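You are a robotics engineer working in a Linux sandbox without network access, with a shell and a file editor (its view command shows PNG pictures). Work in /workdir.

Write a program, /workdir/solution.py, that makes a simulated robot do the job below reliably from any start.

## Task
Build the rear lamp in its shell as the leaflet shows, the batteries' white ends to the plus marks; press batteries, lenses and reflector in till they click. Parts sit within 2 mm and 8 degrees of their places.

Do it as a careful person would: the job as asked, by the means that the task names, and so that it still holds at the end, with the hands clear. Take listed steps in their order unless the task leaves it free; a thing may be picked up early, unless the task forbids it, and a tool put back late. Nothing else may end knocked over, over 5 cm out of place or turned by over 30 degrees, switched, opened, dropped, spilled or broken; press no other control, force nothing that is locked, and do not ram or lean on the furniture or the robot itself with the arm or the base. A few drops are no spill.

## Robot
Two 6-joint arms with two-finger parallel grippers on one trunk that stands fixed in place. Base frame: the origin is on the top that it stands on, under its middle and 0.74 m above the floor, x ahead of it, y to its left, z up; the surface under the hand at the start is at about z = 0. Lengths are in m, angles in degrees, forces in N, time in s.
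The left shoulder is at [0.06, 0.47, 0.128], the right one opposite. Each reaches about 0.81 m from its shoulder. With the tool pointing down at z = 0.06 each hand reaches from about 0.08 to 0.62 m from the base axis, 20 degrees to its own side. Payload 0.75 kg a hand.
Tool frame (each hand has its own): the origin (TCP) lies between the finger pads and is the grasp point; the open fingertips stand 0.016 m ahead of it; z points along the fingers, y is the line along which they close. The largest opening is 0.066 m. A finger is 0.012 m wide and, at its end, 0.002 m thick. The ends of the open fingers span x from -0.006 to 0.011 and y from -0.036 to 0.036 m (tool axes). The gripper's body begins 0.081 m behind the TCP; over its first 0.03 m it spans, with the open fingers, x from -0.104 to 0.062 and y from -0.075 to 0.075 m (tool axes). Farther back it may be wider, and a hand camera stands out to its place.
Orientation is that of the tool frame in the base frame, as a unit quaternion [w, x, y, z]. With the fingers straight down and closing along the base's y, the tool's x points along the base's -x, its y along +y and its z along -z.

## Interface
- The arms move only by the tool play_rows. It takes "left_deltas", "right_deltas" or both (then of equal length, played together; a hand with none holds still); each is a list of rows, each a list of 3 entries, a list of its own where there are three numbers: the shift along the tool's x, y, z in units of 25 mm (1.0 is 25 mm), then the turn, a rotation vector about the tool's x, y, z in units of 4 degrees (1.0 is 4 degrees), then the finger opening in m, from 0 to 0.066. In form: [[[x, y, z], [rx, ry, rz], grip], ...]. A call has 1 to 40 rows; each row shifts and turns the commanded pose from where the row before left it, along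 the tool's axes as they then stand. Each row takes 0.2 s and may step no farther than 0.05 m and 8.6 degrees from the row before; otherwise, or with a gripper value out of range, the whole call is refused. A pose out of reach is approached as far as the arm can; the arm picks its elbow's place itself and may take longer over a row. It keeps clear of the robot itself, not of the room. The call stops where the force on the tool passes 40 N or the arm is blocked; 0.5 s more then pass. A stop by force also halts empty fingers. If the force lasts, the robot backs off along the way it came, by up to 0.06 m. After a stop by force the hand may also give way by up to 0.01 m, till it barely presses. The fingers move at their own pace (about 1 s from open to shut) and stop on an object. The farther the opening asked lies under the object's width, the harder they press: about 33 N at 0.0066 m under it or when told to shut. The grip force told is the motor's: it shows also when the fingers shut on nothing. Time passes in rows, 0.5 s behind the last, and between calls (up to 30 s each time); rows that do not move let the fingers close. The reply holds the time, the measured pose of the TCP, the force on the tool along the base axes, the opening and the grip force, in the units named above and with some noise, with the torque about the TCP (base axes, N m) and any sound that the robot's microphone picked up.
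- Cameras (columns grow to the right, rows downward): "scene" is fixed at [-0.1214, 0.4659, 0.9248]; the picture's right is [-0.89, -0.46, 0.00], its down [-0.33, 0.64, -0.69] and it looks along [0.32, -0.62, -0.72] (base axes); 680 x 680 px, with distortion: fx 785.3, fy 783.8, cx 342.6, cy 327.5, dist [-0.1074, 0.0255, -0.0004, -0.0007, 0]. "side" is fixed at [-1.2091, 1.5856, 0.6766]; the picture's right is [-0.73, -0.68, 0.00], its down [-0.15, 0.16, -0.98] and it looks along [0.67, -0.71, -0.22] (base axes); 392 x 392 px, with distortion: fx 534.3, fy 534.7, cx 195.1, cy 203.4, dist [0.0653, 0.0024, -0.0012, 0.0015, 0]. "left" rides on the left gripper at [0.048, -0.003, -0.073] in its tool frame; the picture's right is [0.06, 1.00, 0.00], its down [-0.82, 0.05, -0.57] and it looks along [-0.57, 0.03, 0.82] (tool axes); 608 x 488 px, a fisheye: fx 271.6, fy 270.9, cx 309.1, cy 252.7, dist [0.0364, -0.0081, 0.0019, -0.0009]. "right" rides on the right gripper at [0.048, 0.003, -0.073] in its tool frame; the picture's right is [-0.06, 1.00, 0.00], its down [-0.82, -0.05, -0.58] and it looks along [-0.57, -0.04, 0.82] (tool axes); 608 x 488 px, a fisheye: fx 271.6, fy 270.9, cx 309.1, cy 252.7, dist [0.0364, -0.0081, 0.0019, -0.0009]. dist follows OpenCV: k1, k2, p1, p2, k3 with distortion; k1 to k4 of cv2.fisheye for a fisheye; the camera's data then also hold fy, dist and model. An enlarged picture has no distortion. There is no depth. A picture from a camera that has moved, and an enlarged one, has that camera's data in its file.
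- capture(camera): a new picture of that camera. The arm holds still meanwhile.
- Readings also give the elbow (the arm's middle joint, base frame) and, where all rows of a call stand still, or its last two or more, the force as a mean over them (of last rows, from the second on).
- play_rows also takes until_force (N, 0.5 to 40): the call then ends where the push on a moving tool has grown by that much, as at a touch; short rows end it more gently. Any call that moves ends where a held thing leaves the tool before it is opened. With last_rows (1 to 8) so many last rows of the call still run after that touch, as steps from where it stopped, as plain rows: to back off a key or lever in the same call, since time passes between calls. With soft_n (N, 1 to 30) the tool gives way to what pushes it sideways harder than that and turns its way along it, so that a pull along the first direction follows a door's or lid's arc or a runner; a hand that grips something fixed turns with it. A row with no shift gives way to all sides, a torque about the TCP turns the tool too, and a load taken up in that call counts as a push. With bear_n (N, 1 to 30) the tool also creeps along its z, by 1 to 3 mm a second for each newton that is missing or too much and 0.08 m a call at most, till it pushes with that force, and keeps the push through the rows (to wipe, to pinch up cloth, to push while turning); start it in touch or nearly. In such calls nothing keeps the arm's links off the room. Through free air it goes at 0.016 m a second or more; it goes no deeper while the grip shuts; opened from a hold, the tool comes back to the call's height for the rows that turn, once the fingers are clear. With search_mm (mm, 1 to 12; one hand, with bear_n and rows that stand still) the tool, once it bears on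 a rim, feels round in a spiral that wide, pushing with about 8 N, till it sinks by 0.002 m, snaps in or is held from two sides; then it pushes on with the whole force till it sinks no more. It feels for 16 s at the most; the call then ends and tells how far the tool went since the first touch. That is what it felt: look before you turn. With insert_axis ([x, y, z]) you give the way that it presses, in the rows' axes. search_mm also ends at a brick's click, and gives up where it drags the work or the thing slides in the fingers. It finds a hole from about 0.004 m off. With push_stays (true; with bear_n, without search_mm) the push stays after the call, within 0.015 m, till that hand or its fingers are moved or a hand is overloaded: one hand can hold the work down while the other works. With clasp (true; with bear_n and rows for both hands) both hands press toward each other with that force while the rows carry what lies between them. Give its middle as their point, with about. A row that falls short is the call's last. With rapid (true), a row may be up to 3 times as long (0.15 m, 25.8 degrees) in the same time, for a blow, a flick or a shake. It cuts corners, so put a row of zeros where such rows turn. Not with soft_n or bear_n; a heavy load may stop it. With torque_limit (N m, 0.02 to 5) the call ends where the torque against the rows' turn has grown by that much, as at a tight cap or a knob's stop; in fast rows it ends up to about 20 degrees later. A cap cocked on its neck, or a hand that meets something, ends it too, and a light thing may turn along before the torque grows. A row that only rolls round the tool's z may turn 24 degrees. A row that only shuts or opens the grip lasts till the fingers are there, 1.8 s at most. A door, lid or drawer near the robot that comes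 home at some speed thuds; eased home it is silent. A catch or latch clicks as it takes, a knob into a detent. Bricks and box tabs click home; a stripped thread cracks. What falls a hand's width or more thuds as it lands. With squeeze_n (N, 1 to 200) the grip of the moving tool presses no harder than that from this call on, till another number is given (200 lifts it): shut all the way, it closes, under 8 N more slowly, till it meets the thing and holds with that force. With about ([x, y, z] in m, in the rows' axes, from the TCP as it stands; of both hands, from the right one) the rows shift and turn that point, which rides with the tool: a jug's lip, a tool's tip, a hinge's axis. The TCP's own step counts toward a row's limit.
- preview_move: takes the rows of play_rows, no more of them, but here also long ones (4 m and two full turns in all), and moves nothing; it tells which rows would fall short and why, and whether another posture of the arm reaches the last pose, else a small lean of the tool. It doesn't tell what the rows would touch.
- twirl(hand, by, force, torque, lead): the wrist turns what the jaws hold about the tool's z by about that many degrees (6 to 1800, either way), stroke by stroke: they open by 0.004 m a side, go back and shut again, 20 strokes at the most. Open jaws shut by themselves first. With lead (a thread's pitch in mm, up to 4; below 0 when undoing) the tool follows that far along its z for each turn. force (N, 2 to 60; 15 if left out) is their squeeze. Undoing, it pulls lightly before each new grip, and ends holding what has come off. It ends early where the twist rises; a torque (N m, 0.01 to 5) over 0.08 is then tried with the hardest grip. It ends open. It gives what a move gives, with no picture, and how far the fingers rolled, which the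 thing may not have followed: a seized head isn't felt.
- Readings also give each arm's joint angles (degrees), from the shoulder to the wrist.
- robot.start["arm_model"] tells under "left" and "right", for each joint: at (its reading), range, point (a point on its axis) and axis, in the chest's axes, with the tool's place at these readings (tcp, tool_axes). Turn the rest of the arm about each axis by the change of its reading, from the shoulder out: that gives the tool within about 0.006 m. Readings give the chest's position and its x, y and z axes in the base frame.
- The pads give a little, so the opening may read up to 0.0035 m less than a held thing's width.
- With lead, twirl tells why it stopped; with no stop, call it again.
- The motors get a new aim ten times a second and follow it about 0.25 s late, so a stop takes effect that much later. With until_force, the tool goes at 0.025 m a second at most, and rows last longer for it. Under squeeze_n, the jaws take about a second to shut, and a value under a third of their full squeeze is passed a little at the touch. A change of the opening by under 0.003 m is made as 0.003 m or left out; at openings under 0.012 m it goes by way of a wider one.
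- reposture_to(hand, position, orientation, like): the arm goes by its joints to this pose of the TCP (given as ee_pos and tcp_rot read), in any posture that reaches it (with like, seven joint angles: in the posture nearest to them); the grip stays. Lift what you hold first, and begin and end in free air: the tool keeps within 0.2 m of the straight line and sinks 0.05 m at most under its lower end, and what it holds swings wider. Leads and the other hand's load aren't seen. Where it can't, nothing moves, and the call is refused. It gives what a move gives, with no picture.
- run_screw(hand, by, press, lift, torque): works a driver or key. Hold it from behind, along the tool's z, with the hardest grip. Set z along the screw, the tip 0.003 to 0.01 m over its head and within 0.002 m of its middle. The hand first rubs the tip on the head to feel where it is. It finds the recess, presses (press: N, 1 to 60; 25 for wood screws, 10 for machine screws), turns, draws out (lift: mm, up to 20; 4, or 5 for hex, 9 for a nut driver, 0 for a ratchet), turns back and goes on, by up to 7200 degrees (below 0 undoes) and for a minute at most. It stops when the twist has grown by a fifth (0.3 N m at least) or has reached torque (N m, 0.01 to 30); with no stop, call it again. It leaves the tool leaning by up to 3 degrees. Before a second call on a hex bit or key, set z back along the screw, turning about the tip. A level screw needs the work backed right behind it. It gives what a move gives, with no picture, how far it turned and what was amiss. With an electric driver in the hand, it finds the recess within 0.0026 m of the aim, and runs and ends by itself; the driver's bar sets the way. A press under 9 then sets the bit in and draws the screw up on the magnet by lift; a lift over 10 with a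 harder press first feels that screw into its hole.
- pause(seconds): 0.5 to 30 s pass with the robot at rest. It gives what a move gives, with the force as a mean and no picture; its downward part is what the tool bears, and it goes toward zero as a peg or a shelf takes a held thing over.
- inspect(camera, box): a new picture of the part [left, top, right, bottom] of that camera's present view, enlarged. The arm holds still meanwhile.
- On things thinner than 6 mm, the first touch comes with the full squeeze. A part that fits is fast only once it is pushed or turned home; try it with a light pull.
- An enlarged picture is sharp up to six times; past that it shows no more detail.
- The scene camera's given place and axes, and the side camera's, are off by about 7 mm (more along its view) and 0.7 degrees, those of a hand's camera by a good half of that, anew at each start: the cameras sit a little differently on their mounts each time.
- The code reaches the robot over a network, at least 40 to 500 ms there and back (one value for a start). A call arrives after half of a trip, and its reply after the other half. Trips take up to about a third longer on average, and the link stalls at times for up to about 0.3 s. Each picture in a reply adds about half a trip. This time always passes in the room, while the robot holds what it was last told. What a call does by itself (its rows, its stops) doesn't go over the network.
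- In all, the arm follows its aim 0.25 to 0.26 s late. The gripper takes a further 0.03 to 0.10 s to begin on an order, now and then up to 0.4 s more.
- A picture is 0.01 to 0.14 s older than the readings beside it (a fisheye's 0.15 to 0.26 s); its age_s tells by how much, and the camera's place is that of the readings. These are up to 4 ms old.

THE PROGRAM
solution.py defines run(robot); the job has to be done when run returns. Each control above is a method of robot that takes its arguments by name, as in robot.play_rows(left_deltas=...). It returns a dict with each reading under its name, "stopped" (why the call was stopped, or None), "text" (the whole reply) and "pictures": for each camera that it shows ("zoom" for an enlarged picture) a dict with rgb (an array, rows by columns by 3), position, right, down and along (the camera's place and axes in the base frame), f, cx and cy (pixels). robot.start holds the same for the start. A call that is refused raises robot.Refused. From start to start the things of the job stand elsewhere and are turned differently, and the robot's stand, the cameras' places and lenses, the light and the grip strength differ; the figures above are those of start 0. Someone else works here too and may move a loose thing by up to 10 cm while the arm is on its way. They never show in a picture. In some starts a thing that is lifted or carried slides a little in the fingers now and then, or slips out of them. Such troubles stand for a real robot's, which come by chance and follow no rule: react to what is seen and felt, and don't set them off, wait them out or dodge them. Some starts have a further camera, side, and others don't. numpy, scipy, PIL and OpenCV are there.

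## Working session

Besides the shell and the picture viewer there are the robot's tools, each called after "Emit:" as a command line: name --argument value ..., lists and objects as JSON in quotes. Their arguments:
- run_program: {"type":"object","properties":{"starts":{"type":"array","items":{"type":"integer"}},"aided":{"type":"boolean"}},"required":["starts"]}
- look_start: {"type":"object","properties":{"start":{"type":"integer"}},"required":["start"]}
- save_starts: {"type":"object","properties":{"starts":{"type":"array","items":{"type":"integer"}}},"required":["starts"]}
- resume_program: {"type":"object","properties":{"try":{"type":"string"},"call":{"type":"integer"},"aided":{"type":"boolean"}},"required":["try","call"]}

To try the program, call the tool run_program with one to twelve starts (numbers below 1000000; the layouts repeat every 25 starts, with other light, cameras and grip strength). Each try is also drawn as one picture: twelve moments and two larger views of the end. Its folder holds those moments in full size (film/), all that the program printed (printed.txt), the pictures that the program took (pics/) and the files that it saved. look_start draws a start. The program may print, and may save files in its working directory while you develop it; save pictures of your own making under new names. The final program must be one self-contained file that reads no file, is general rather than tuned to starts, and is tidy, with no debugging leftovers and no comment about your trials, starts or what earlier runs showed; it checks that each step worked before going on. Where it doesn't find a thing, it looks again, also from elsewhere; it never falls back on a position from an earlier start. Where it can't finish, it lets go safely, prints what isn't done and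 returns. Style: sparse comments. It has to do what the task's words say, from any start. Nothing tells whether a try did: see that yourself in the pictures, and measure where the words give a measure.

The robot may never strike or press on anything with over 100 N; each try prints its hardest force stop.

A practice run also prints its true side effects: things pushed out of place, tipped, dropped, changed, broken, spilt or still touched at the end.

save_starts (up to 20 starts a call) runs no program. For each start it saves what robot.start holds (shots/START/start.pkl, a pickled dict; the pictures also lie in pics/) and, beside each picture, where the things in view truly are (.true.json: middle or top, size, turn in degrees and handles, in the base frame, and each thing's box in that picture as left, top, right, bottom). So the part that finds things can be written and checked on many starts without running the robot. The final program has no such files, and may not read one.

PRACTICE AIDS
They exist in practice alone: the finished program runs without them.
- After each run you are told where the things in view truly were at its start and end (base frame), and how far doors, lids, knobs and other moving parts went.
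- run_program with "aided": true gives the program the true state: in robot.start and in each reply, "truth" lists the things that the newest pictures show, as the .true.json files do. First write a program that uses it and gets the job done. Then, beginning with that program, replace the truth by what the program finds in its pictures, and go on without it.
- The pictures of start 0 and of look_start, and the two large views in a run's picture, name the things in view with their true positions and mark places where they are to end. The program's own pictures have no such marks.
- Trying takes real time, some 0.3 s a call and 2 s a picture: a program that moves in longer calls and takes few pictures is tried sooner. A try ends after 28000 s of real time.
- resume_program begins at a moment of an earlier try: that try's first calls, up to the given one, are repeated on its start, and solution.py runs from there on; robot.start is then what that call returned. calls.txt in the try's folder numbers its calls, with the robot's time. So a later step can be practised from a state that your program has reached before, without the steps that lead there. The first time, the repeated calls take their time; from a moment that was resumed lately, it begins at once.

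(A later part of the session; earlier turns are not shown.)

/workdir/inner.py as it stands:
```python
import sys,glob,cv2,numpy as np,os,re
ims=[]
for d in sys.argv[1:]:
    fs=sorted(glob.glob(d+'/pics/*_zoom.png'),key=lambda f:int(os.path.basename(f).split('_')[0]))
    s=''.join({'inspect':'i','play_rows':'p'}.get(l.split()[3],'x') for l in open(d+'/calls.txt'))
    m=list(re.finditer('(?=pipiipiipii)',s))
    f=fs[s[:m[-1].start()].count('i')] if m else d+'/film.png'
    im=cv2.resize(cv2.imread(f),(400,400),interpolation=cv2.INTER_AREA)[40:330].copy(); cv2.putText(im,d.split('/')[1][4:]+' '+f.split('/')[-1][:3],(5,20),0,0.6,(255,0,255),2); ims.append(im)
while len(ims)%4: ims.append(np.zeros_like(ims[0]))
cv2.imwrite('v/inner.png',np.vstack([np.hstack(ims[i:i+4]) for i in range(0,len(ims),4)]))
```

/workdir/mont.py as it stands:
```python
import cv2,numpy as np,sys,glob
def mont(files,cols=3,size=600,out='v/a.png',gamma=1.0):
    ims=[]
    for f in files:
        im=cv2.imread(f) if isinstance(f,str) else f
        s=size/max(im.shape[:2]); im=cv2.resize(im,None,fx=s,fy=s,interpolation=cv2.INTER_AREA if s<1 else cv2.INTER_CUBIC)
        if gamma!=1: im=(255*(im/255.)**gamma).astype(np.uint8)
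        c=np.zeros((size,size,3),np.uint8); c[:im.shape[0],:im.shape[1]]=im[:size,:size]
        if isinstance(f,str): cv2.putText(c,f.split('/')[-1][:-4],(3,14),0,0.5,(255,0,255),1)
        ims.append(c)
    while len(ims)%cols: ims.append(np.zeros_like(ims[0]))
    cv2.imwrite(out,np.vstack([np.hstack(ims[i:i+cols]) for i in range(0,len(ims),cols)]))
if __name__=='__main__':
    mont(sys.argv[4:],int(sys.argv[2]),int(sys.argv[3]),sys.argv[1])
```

View /workdir/v/a.png

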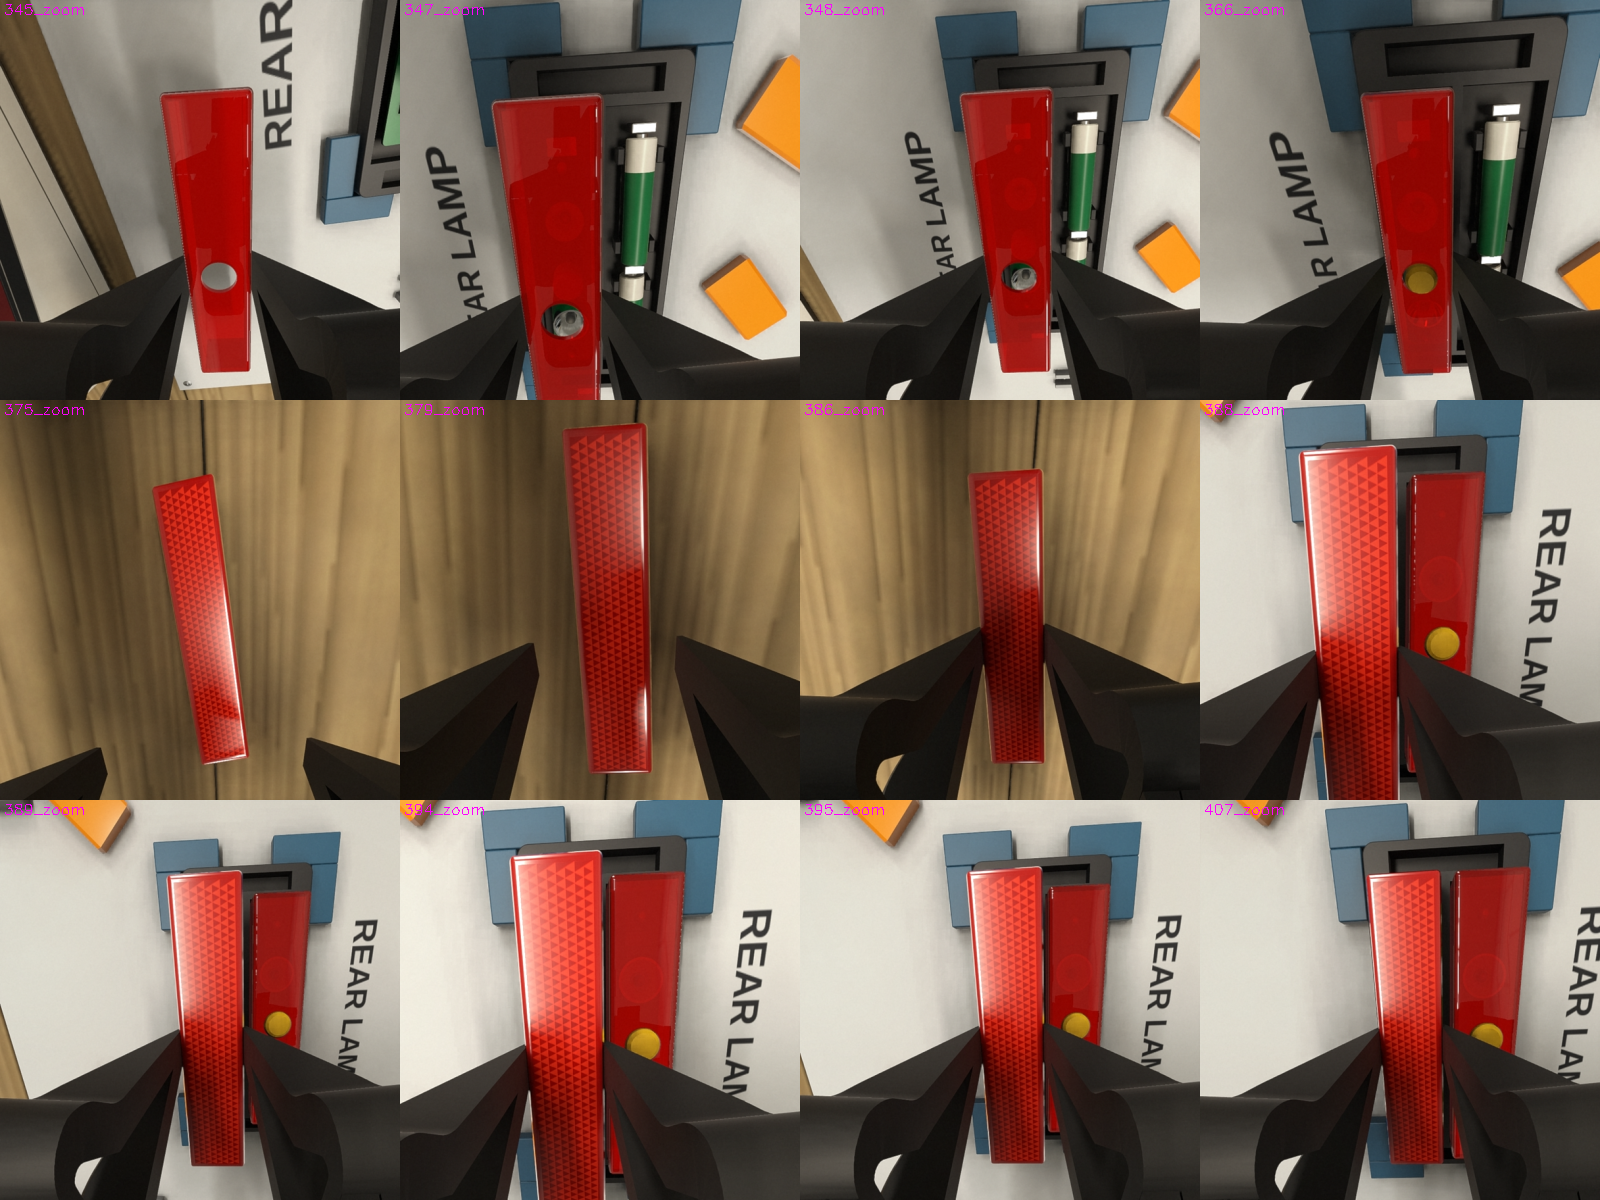

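```bash
cd /workdir; cmp solution.py old/final4.py && echo same; cat src/h_job.py
```

```text
same


# ---------------------------------------------------------------- the job

class Job:
    def __init__(self, robot):
        self.robot, self.arm = robot, Arm(robot)
        self.steps = leaflet()
        self.body, self.plan = self.arm.body, Planner(self.arm, self.steps)
        self.step = self.part = self.grasp = self.held = self.shell = self.white = None

    @property
    def left(self):
        return [step for step in self.steps if not step.sure]

    # ---- the shell

    def overview(self, point, yaw=None):
        self.arm.opening = 66
        self.plan.gaze(point, 290, -5, yaw)
        return self.arm.look(around(point, 135) * (1, 1, 0) + point[2] * Z)

    def sweep(self, wide):
        """Views of the whole bench; a wide sweep takes in more of it, and from other sides."""
        for point in np.r_[SURVEY + (25, -35), OUTSKIRTS] if wide else SURVEY:
            try:
                yield self.overview(np.r_[point, 2], -120 if wide else None)
            except Unreachable:
                pass

    def find_shell(self):
        for view in chain(self.sweep(False), self.sweep(True)):
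            guess = spot_shell(view)
            if guess is not None:
                T, score = fit(FIXTURE, view, guess, doubt((4, 4, 12, 3, 3, 3)), [self.arm.fingers()], 6000)
                note('  first', score, apart(T, guess))  #D
                if score > 0.4:
                    T = facing(view, T)
                    self.white = mat_white(view, T)
                    self.body.first_seen = pose(T[:3, 3] * (1, 1, 0) + 4 * Z, turn(Z, heading(T[:3, 0])))
                    self.body.learn(self.arm.q, inv(view.camera) @ T)
                    return
        raise Trouble('the shell is not to be found')

    def covers(self):
        """What may hide edges in the shell."""
        parts = [(p.kind.shape, self.shell @ inv(self.plan.shell) @ p.T, 0.3) for p in self.plan.fitted]
        if self.part:
            parts.append((self.part.kind.shape, self.arm.grip @ self.held, 1.0))
        return parts + [self.arm.fingers()]

    def shell_view(self):
        return self.arm.look(carry(self.plan.shell, [(42 * x, 81 * y, 5) for x, y in CORNERS]))

    def see_shell(self, spread=2.5, tilt=0.1):
        """Measures the shell from where the camera is now."""
        plan, view = self.plan, self.shell_view()
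        self.shell, best = plan.shell, 0
        covers, doubts = self.covers(), doubt((spread, spread, spread, tilt, tilt, 0.4 * spread))
        for wide in (1, 3):
            T, score = fit(FIXTURE, view, plan.shell, wide * doubts, covers, 3000)
            if plan.fixed:
                T, score = fit(SHELL, view, T, doubt((0.6, 0.6, 0, 0, 0, 0.4)), covers, 600)
            note('  shell', score, untwist(inv(plan.shell) @ T))  #D
            if score > best:
                self.shell, best = T, score
            if best > 0.55:
                break
        if best < (0.43 if plan.fitted else 0.5):
            raise Trouble('the shell is not to be seen')
        if plan.fixed and best > 0.58 and norm(apart(self.shell, plan.shell)[:3]) > 4:
            plan.strayed = inv(self.body.fixture) @ self.shell
            note('TROUBLE', 'strayed')  #D
        return view

    def calibrate(self):
        """Learns the arm's true geometry from views of the shell."""
        arm, body = self.arm, self.body
        for yaw, pitch in (0, 10), (0, -15), (-60, 20), (-100, 0), (50, 25), (90, -15), (140, 10), (190, 0):
            try:
                self.plan.gaze(body.fixture[:3, 3], 170, pitch, yaw)
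                view = self.see_shell(*((7, 2.8) if len(body.views) < 4 else (3, 1.2)))
                body.learn(arm.q, inv(view.camera) @ self.shell)
            except Trouble:
                continue
        if len(body.views) < 5:
            raise Trouble('the shell is not to be measured')
        self.plan.fixed = [Box(body.fixture, (x - a, y - b, 0), (x + a, y + b, top), 2) for x, y, a, b, top in BLOCKS]

    def find_fingers(self):
        """Measures where the fingers are from the camera, whose place is least sure along its view."""
        arm, body, best = self.arm, self.body, 0
        edges, doubts = finger_edges(arm.width), doubt((4, 4, 4, 0.5, 0.5, 0.5))
        for place in (-110, 0, 90), (0, -140, 110), (0, 140, 110):
            self.plan.go(pose(carry(body.fixture, place), hand_down(0)))
            view = arm.look(around(arm.grip[:3, 3] - 15 * arm.grip[:3, 2], 45))
            guesses = [shifted(arm.grip, view.camera[:3, :3] @ d) for d in product((-3, 3), (-3, 3), (-16, -8, 0, 8, 16))]
            T, _ = max((fit(edges, view, guess, doubts, tries=4000) for guess in guesses), key=lambda found: found[1])
            T, score = fit(edges, view, T, doubts / 2)
            note('fingers', score, untwist(inv(arm.grip) @ T))  #D
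            if score > best:
                body.fingers, best = inv(view.camera) @ T, score
            if best > 0.85:
                break
        if best < 0.6:
            raise Trouble('the fingers are not to be seen')

    # ---- loose parts

    def scan(self, view, kind, thorough):
        """For each spot in a view where such a part may lie: its strength and the ways that it may lie."""
        sheet = Sheet(view, self.body.fixture[2, 3] - 2 + kind.level, self.white)
        for part in self.plan.fitted:
            sheet.blank(carry(part.T, part.kind.corners))
        if not thorough:
            sheet.blank(carry(self.plan.shell, list(product((-30, 30), (-69, 69), (0, RIM)))))
        for strength, place, yaw in spots(sheet, kind, thorough):
            if place[0] < self.plan.back - 20 * kind.long:
                rests = kind.rests if thorough else kind.rests[:1]
                ways = recognise(view, kind, rests, place, yaw, self.plan.ground(kind, place), [self.arm.fingers()])
                yield strength * (on_bare_ground(sheet, place) if kind is CUP else 1), ways

    def survey(self, missing=None):
        """Looks over the bench for the parts that are left, and thoroughly for a missing kind."""
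        found = []
        for view in self.sweep(missing is not None):
            for kind in {step.kind for step in self.steps if not step.placed}:
                for strength, ways in self.scan(view, kind, kind is missing):
                    found.append(Part(kind, ways[0].T, strength * ways[0].merit))
        self.plan.loose = sift(found)
        for p in self.plan.loose: note('  saw', p.kind.name, p.middle, p.merit)  #D

    def close_up(self, part, yaw=None, pitch=10):
        self.arm.opening = 66
        self.plan.gaze(part.middle, 160 if part.kind.long else 135, 0 if yaw is None else pitch, yaw)
        return self.arm.look(around(part.middle, max(part.high.max() + 8, 25)))

    def examine(self, guess, thorough):
        """Looks closely for a part, from more sides while it is unclear if and how it lies there."""
        kind, yaw = guess.kind, None
        for _ in range(2 if guess.merit > 0.3 else 1):
            view, yaw = self.close_up(guess, yaw), heading(-self.arm.grip[:3, 0]) + 90
            found = [ways for strength, ways in self.scan(view, kind, thorough)
                     if strength > 0.25 and norm((ways[0].middle - guess.middle)[:2]) < (35 if kind.long else 20)]
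            if found:
                break
        ways, yaw = max(found, key=lambda ways: ways[0].merit, default=[])[:3], yaw - 90
        for way in ways:
            way.merit = -oddness(kind, way.T)
        for more in 60, -60, 130, -130, None:
            for way in ways:
                way.T, score = polish(kind, view, way.T, [self.arm.fingers()])
                way.merit += score - 0.47
            ways = by_merit(ways)
            note('  ways', [(round(float(w.merit), 2), w.T[:3, 2].round(1).tolist()) for w in ways[:3]])  #D
            ways = [way for way in ways if way.merit > max(ways[0].merit, 0) - 0.11]
            if not ways or len(ways) == 1 and ways[0].merit > 0.11 or more is None:
                break
            view = self.close_up(ways[0], yaw + more)
        if ways and ways[0].merit > 0:
            return self.identify(ways[0], view) if kind.colour == 'red' else Part(kind, ways[0].T)

    def identify(self, part, view):
        """Tells the lens from the reflector, and how it lies, by where its front is. A reflector on its front shows none."""
        kind, yaw, ground = part.kind, heading(part.T[:3, 0]), self.body.fixture[2, 3] - 2
        ways = [part.T, part.T @ pose(22 * Z, turn(X, 180))]
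        ways += [way.T for way in recognise(view, REFLECTOR, (Y,), part.middle, yaw, ground, [self.arm.fingers()])]
        evidence = np.zeros((len(ways), 2))
        evidence[1, 1] = 0.35
        for more, pitch in (90, 35), (-90, 35), (60, 45), (-120, 45), (None, None):
            for k, T in enumerate(ways):
                evidence[k] += marks(view, fit(kind.shape, view, T, lying_doubt(kind, T, 1.5, 2, 1), [self.arm.fingers()])[0])
            note('  marks', evidence.T.ravel(), [round(carry(T, kind.middle)[2]) for T in ways])  #D
            way, which = np.unravel_index(evidence.argmax(), evidence.shape)
            if more is None or np.diff(np.sort(evidence, None))[-1] > (1.6 if way else 0.8):
                return Part((LENS, REFLECTOR)[which], ways[way], min(evidence.max(), 1))
            view = self.close_up(part, yaw + more, pitch)

    def find(self, kind):
        plan = self.plan
        for search in range(4):
            if search:
                self.survey(kind if search > 1 else None)
            for guess in by_merit(p for p in plan.loose if p.kind is kind and (p.merit > 0.2 or search > 1)):
                plan.loose = [p for p in plan.loose if p is not guess]
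                part = self.examine(guess, search > 1 or kind is not CUP)
                if part:
                    plan.loose = [p for p in plan.loose if part.distance(p.middle) > 2] + [part]
                    if part.kind is kind:
                        return part
        raise Lost(f'the {kind.name} is not to be found')

    # ---- handling

    def see_held(self, covers=()):
        """Measures how the part sits in the fingers."""
        kind, grip = self.part.kind, self.arm.grip
        view = self.arm.look(carry(grip @ self.held, kind.middle + 1.3 * (kind.corners - kind.middle)))
        covers, best = [self.arm.fingers(), *covers], (grip @ self.held, 0)
        doubts = {wide: doubt((1.2 * wide, 0.3, 1.2 * wide, 0.7, 2.5 * wide, 0.7), inv(self.held)) for wide in (1, 3, 8)}
        for wide in doubts:
            T, score = fit(kind.shape, view, grip @ self.held, doubts[wide], covers, 1500 * wide)
            note('  held', score, apart(inv(grip) @ T, self.held))  #D
            if score > best[1] + 0.04:
                best = T, score
        T, score = slide(kind, view, best, 1.3 * doubts[1], covers)
        if score < 0.35:
            raise Trouble(f'the {kind.name} is not to be seen in the fingers')
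        self.held = inv(grip) @ T

    def descend(self, G, slack):
        """Brings the open fingers down round a part."""
        arm = self.arm
        arm.follow(arm.line(self.plan.above(G, 11)), 6)
        arm.settle(self.plan.above(G, 10), 1.2)
        arm.follow(arm.line(self.plan.above(G, 0.8)), 3)
        for _ in range(6):
            miss = apart(G, arm.grip)
            note('  at', miss, arm.force)  #D
            if abs(miss[:3] * (1, 1, 1.3)).max() < 1 or arm.force[2] > 8:
                break
            arm.nudge(G)
        if arm.grip[2, 3] - G[2, 3] > slack:
            for tip in carry(arm.grip, finger_corners(arm.width, 0).mean(1)):
                self.plan.fixed.append(Box(pose(tip), (-2, -2, -6), (2, 2, 0), 3))
            raise Trouble('something is in the way of the fingers')

    def take(self, part, move, gap):
        arm, kind, hold, width, skew = self.arm, part.kind, move.hold, move.grasp.width, move.grasp.skew
        arm.opening, arm.clicked = width + 14, False
        self.plan.go(self.plan.above(part.T @ hold, 28))
        if kind.press and self.plan.in_shell(part):
            self.see_shell()
        view = arm.look(carry(part.T, kind.middle + 1.2 * (kind.corners - kind.middle)) + around(0 * Z, 6))
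        doubts, covers = lying_doubt(kind, part.T, 2, 2, 2), [arm.fingers()]
        T, score = slide(kind, view, fit(kind.shape, view, part.T, doubts, covers, 3000), doubts, covers)
        note('  over', score, apart(T, part.T))  #D
        if score < 0.4:
            raise Trouble(f'the {kind.name} has gone')
        part.T, arm.opening = T @ pose(R=turn(Z, skew)), width + gap + 0.7 * abs(skew)
        self.descend(T @ hold, min(move.grasp.depth, 3) + 0.1)
        arm.open(0)
        note('  width', arm.width, arm.reply['right_finger_force'], apart(T @ hold, arm.grip))  #D
        if not -4 < arm.width - width < 1.5:
            raise Trouble(f'the fingers missed the {kind.name}')
        self.plan.loose = [p for p in self.plan.loose if p is not part]
        self.part, self.grasp = part, move.grasp
        self.held = pose(R=swing((inv(arm.grip) @ T @ hold)[:3, 1], Y)) @ inv(arm.grip) @ part.T
        self.held[1, 3] -= carry(self.held, kind.middle)[1]
        if self.stuck():
            self.step.placed = True
            self.let_go()
            raise Fast(f'the {kind.name} holds fast in the shell')
        arm.follow(arm.line(self.plan.above(arm.grip, 25)), 8)
        self.see_held()

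    def lower(self, goal, end, push):
        """Leads the grip down to that height over the goal, pushing no harder than that. Gives the height reached."""
        arm, patience = self.arm, 3 if push < 10 else 0
        for _ in range(30):
            off, firm = apart(arm.grip, goal)[:3], arm.force[2] > push
            note('    low', off[2], apart(arm.grip, goal)[[0, 1, 3, 4, 5]], arm.force)  #D
            patience -= firm
            if off[2] < end + 0.4 or patience < 0 or arm.clicked:
                break
            spared = np.clip(0.4 * off[:2], -0.25, 0.25)
            arm.nudge(shifted(goal, (*spared, off[2] if firm else max(off[2] - 2.5, end - 1))), 1.0)
        return off[2]

    def push(self, goal, end):
        """Presses a part straight down, harder and harder, till it clicks or the grip is at that height over the goal."""
        arm = self.arm
        self.lower(goal, end, 10)
        for force in range(12, 45, 4):
            if arm.clicked or norm(arm.force) > 33.5 or apart(arm.grip, goal)[2] < end + 0.4:
                break
            arm.bear(force)
            note('    bear', force, apart(arm.grip, goal), arm.force)  #D

    def let_go(self):
        arm, kind = self.arm, self.part.kind
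        arm.relax()
        self.part = None
        arm.open(self.grasp.width + kind.gap)
        for out in push_over(arm.grip) if abs(arm.grip[2, 1]) > 0.55 else [arm.grip @ pose(-7 * Z)]:
            arm.follow(arm.line(out), 3)
        arm.opening += 8
        arm.follow(arm.line(shifted(out, 16 * Z)), 6)

    def laying(self, T):
        """The grip that lays the held part at T, or as flat there as the hand can lean."""
        kind, middle = self.part.kind, carry(T, self.part.kind.middle)
        upright = rotvec(swing((T @ inv(self.held))[:3, 2], -Z))
        for share in np.linspace(0, 1, 9):
            leaning = pose(middle, turn(upright, share)) @ pose(-middle) @ T
            G = shifted(leaning, Z * (kind.bottom(T) - kind.bottom(leaning))) @ inv(self.held)
            if angle(G[:3, 2], -Z) < 56 and self.plan.clearance(G) > 3 and self.body.reach(G)[1] > 0:
                return G
        raise Unreachable(f'the {kind.name} cannot be laid down')

    def put_down(self, T):
        part, self.step.placed = self.part, False
        self.doubt_inside(4)
        self.plan.go(self.plan.above(self.laying(T), 14))
        with suppress(Trouble):
            self.see_held()
        self.lower(self.laying(T), -1, 7)
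        part.T, part.merit = self.arm.grip @ self.held, 2
        self.plan.loose.append(part)
        self.let_go()

    def free_places(self, part):
        fixture, room = self.body.fixture, norm(part.high - part.low) / 2 + 12
        return [spot for side in ((-70, 0, 0), (0, -130, 0), (30, 130, 0))
                for spot in free_spots(self.overview(carry(fixture, side)), fixture, self.white, min(room, 45))]

    def tip(self, part):
        """Turns a fallen part a quarter toward upright: sets it on its edge, and pushes it over."""
        roll = 90 * round(heading((part.T[2, 2], part.T[2, 1])) / 90)
        move = self.plan.best_move(part, part.T, fallen_grasp(roll), 52)
        if np.isinf(move.cost):
            raise Unreachable(f'the {part.kind.name} is out of reach')
        places = self.free_places(part) + [np.r_[part.middle[:2], part.kind.bottom(part.T)]]
        T = self.plan.best_edge(part, move.hold, roll, places)
        self.take(part, move, 7)
        self.put_down(T)

    def restage(self, part, goal, direct, gap):
        """Lays a part down where and how it can be taken for its goal, if that beats the direct way."""
        move, after = self.plan.best_stage(part, goal, self.free_places(part))
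        note('  restage', move.cost, after)  #D
        if move.cost + 1.5 < direct and after + 0.5 < direct:
            self.take(part, move, gap)
            self.put_down(move.end)
            return True
        if np.isinf(direct):
            raise Unreachable(f'the {part.kind.name} is out of reach')

    def recover(self):
        """Frees the hand after a step went wrong. What it still holds goes back to where it lay."""
        arm = self.arm
        for last in False, False, True:
            with suppress(Trouble):
                arm.relax()
                if self.part and arm.width > self.grasp.width - 6 and not (last or arm.clicked or self.stuck()):
                    arm.follow(self.plan.rise(arm.q, 50), 4)
                    self.put_down(self.part.T)
                    return
                self.part = None
                arm.open(arm.width + 4)
                arm.follow(self.plan.rise(arm.q, 45), 6)
                return

    # ---- fitting

    def engaged(self, seat):
        """Whether the held part is on its way in, not caught on a rim and turned in the fingers."""
        kind = self.part.kind
        self.see_held([(SHELL, self.shell, 0.2)])
        off = carry(self.arm.grip @ self.held, kind.corners) - carry(self.shell @ seat, kind.corners)
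        note('  engaged', np.ptp(off, axis=0), off.mean(0))  #D
        level = off[:, 2].max() < kind.entry - 2.5 or kind.colour != 'red' and np.ptp(off[:, 2]) < 3.4
        return self.arm.clicked or level and np.ptp(off[:, :2], axis=0).max() < 3.4

    def tight(self, seat):
        """Whether the shell comes along when the held part is lifted a little. If so, both are set down again."""
        arm, grip = self.arm, self.arm.grip
        arm.relax()
        arm.follow(arm.line(shifted(arm.grip, 4 * Z)), 2)
        doubts = doubt((1, 1, 2.5, 1.5, 2.5, 1))
        T, score = fit(SHELL, self.shell_view(), shifted(self.shell, 1.5 * Z), doubts, self.covers(), 4000)
        note('  tight', score, apart(T @ seat, self.shell @ seat))  #D
        fast = arm.clicked or score > 0.45 and apart(T @ seat, self.shell @ seat)[2] > 1.6
        if fast:
            arm.follow(arm.line(shifted(grip, 0.5 * Z)), 2)
        return fast

    def stuck(self):
        """Whether the held part sits in the shell and stays there under a light pull."""
        part = Part(self.part.kind, self.arm.grip @ self.held)
        T = inv(self.shell) @ part.T
        return bool(part.kind.press) and part.kind.bottom(T) < RIM and self.plan.in_shell(part) and self.tight(T)

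    def line_up(self, seat):
        """Brings the held part square over its seat, above all else. Gives the grip that seats it."""
        arm, kind = self.arm, self.part.kind
        for _ in range(4):
            self.see_shell()
            self.see_held()
            goal = self.shell @ seat @ inv(self.held)
            if np.isinf(self.plan.costs(goal)[1]):
                raise Trouble(f'the {kind.name} has turned in the fingers')
            off = apart(arm.grip, goal)
            low = off[2] < kind.hover - 3
            if low and norm(off[:2]) < 2.5 and norm(off[3:]) < 3:
                break
            if low or norm(off[:2]) > 3.5 or norm(off[3:]) > 4:
                arm.settle(shifted(goal, kind.hover * Z), 2.5, 3)
            self.lower(goal, kind.hover - 6, 7)
        return goal

    def insert(self, seat):
        arm, kind = self.arm, self.part.kind
        self.plan.go(shifted(self.plan.shell @ seat, (kind.hover + 2) * Z) @ inv(self.held))
        for bias in (0, 0), (0, 0), (-0.6, 0), (0, -0.8), (0.6, 0), (0, 0.8):
            goal = shifted(self.line_up(seat), (*bias, 0))
            for again in kind is not LENS, kind is not LENS, False:
                if self.lower(goal, kind.entry + 1, 7) > kind.entry + 2 or norm(apart(arm.grip, goal)[:2]) < 1.1 or not again:
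                    break
                arm.follow(arm.line(shifted(goal, (kind.entry + 10) * Z)), 4)
            # A deep hold of the reflector ends higher, or a finger would wedge between it and the lens.
            release = np.clip(18.8 - inv(self.held)[2, 3], 3, 5) if kind is REFLECTOR else kind.release
            height = self.lower(goal, max(release, 1), 7)
            if arm.clicked or height < max(kind.entry - 3.5, release + 0.5) and self.engaged(seat):
                break
            if kind.press and height < kind.entry - 0.5 and self.tight(seat):
                break
            arm.relax()
            arm.follow(arm.line(shifted(goal, kind.hover * Z)), 4)
        else:
            raise Trouble(f'the {kind.name} does not go in')
        goal = shifted(arm.grip, -Z * apart(arm.grip, goal)[2])
        if release < 0:
            self.push(goal, -4)
        else:
            self.lower(goal, release, 7)
        self.let_go()

    def see_fitted(self, kind, seat, yaw=0):
        """The part at or near its seat, or None."""
        self.arm.opening = 66
        self.plan.gaze(carry(self.plan.shell, seat[:3, 3]), 150, 15, yaw)
        view = self.see_shell()
        if not kind.long:
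            view = self.arm.look(around(carry(self.shell @ seat, kind.middle), kind.high.max() + 8))
        least, best = 0.45, None
        for wide in (1, 4):
            doubts = lying_doubt(kind, self.shell @ seat, 1.2 * wide, (1 if kind.long else 3) * wide, 2 * wide)
            T, score = fit(kind.shape, view, self.shell @ seat, doubts, self.covers() + [(SHELL, self.shell, 0.2)], 1500 * wide)
            note('  fitted', score, apart(inv(self.shell) @ T, seat), kind.name)  #D
            if score > least:
                least, best = score + 0.06, Part(kind, self.plan.shell @ inv(self.shell) @ T, score)
        return best

    def seated(self, part, seat, height):
        """Whether a part lies square over its seat, and no higher than that."""
        if part is None:
            return False
        T, kind = inv(self.plan.shell) @ part.T, part.kind
        off = carry(T, kind.middle) - carry(seat, kind.middle)
        askew = angle(T[:3, 2], seat[:3, 2]) if kind.round else norm(apart(T, seat)[3:] * (0.6 if kind is BOARD else 1))
        return norm(off[:2]) < 1.8 and off[2] < height and askew < (4 if kind.long else 9)

    def press(self, part):
        arm, (opening, yaw) = self.arm, part.kind.press
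        top = carry(part.T, part.kind.corners)[:, 2].max()
        G = pose((*part.middle[:2], top), self.plan.shell[:3, :3] @ hand_down(yaw))
        arm.opening = opening
        self.plan.go(shifted(G, 14 * Z))
        self.push(G, -10)
        arm.relax()
        arm.follow(arm.line(shifted(arm.grip, 15 * Z)), 5)

    def doubt_inside(self, count):
        """Has the first parts checked again, as long as the lens does not hide them."""
        if not any(step.placed and step.kind is LENS for step in self.steps):
            for step in self.steps[:count]:
                step.sure = False

    def bring(self, step, part):
        """Takes a part and sets it in its seat, or else lays it down where that can be done."""
        kind, goal = step.kind, self.plan.shell @ step.seat
        if kind.colour == 'red' and part.T[2, 2] < 0.7:
            self.tip(part)
            step.tries -= 1
            return
        move = self.plan.best_move(part, goal, kind.grasps[0], kind.lean)
        note(kind.name, part.middle, 'cost', move.cost, 'tilt', move.hold is not None and angle((part.T @ move.hold)[:3, 2], -Z))  #D
        in_shell = self.plan.in_shell(part)
        gap = kind.gap + 1 if in_shell else 7
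        cost = np.inf if in_shell and kind.press else move.cost
        if cost > (5.5 if step.tries > 9 else 7) and self.restage(part, goal, cost, gap):
            step.tries -= 1
            return
        self.take(part, move, gap)
        try:
            self.insert(inv(self.plan.shell) @ move.end)
        finally:
            step.placed, step.sure = True, bool(kind.press and self.arm.clicked)
            self.doubt_inside(4 if in_shell or step is self.steps[5] else kind in (CUP, BUTTON))

    def secure(self, step):
        """Checks the part in its seat and presses it till it clicks. One that sits wrongly is taken out again."""
        arm, kind, seat = self.arm, step.kind, step.seat
        step.placed, pushes = False, 2
        try:
            for yaw in 0, 70, -70:
                part = self.see_fitted(kind, seat, yaw)
                while kind.press and pushes and not arm.clicked and self.seated(part, seat, 5):
                    self.press(part)
                    part, pushes = self.see_fitted(kind, seat, yaw), pushes - 1
                step.sure = arm.clicked if kind.press else self.seated(part, seat, 2)
                if step.sure or not pushes:
                    break
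        finally:
            step.placed = True
        if not step.sure:
            note('TROUBLE', kind.name, 'did not seat')  #D
            step.placed, step.tries = False, step.tries - 1
            try:
                if part:
                    self.bring(step, part)
            except Fast:
                step.sure = not pushes and self.seated(part, seat, 2)
        elif kind is BOARD:
            for later, (_, seat) in zip(self.steps[1:], ON_BOARD):
                later.seat = pose((*carry(inv(self.plan.shell) @ part.T, seat[:3, 3])[:2], later.seat[2, 3]))

    def build(self):
        park_left(self.robot)
        self.find_shell()
        self.calibrate()
        self.find_fingers()
        self.survey()
        while self.left:
            step = self.step = self.left[0]
            if step.tries < 1:
                raise Trouble(f'the {step.kind.name} cannot be fitted')
            try:
                if step.placed:
                    self.secure(step)
                else:
                    self.bring(step, self.find(step.kind))
            except Lost:
                raise
            except Trouble as trouble:
                note('TROUBLE', trouble)  #D
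                print(f'Trying again: {trouble}.')
                step.tries -= 1
                self.recover()

    def withdraw(self):
        self.arm.opening = 66
        self.plan.go(pose(np.r_[MIDDLE - (0, 120), 200], hand_down(0)))


def run(robot):
    job = Job(robot)
    try:
        job.build()
        print('The rear lamp is built.')
    except (Trouble, robot.Refused) as trouble:
        print(f'Stopped: {trouble}. Not fitted: {", ".join(step.kind.name for step in job.left)}.')
        job.recover()
    with suppress(Trouble):
        job.withdraw()
    finish(job)  #D
```

```bash
cd /workdir; ls runs/069_start231/pics | sort -n | tail -30 | tr '\n' ' '; echo; sed -n 345,385p runs/069_start231/calls.txt | cut -c1-220
```

```text
388_zoom.json 388_zoom.png 389_zoom.json 389_zoom.png 394_zoom.json 394_zoom.png 395_zoom.json 395_zoom.png 407_zoom.json 407_zoom.png 413_zoom.json 413_zoom.png 419_zoom.json 419_zoom.png 424_zoom.json 424_zoom.png 429_zoom.json 429_zoom.png 434_zoom.json 434_zoom.png 439_zoom.json 439_zoom.png 444_zoom.json 444_zoom.png 450_zoom.json 450_zoom.png 455_zoom.json 455_zoom.png 460_zoom.json 460_zoom.png 
345 558.2 s inspect
346 558.4 s inspect
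347 560.7 s play_rows
348 562.5 s play_rows
349 564.2 s play_rows
350 565.8 s play_rows
351 565.9 s inspect
352 566.1 s inspect
353 568.2 s play_rows
354 570.0 s play_rows
355 571.8 s play_rows
356 573.6 s play_rows
357 575.4 s play_rows
358 577.2 s play_rows
359 579.0 s play_rows
360 580.8 s play_rows
361 582.5 s play_rows
362 584.3 s play_rows
363 584.4 s inspect
364 586.4 s play_rows
365 587.5 s play_rows
366 589.5 s play_rows
367 591.1 s play_rows
368 595.4 s play_rows
369 595.5 s inspect
370 597.4 s play_rows
371 598.5 s play_rows
372 599.7 s play_rows
373 601.0 s play_rows
374 601.1 s inspect
375 603.0 s play_rows
376 604.2 s play_rows
377 605.3 s play_rows
378 606.6 s play_rows
379 606.7 s inspect
380 608.6 s play_rows
381 609.7 s play_rows
382 610.9 s play_rows
383 612.2 s play_rows
384 612.3 s inspect
385 614.1 s play_rows
```

```bash
cd /workdir; P=runs/069_start231/pics; python3 mont.py v/a.png 2 640 $P/395_zoom.png $P/407_zoom.png $P/413_zoom.png $P/460_zoom.png; python3 inner.py runs/069_start*; ls runs/069_start231/film
```

```text
00_0s.png
01_27s.png
02_62s.png
03_92s.png
04_121s.png
05_159s.png
06_213s.png
07_265s.png
08_333s.png
09_411s.png
10_538s.png
11_657s.png
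```

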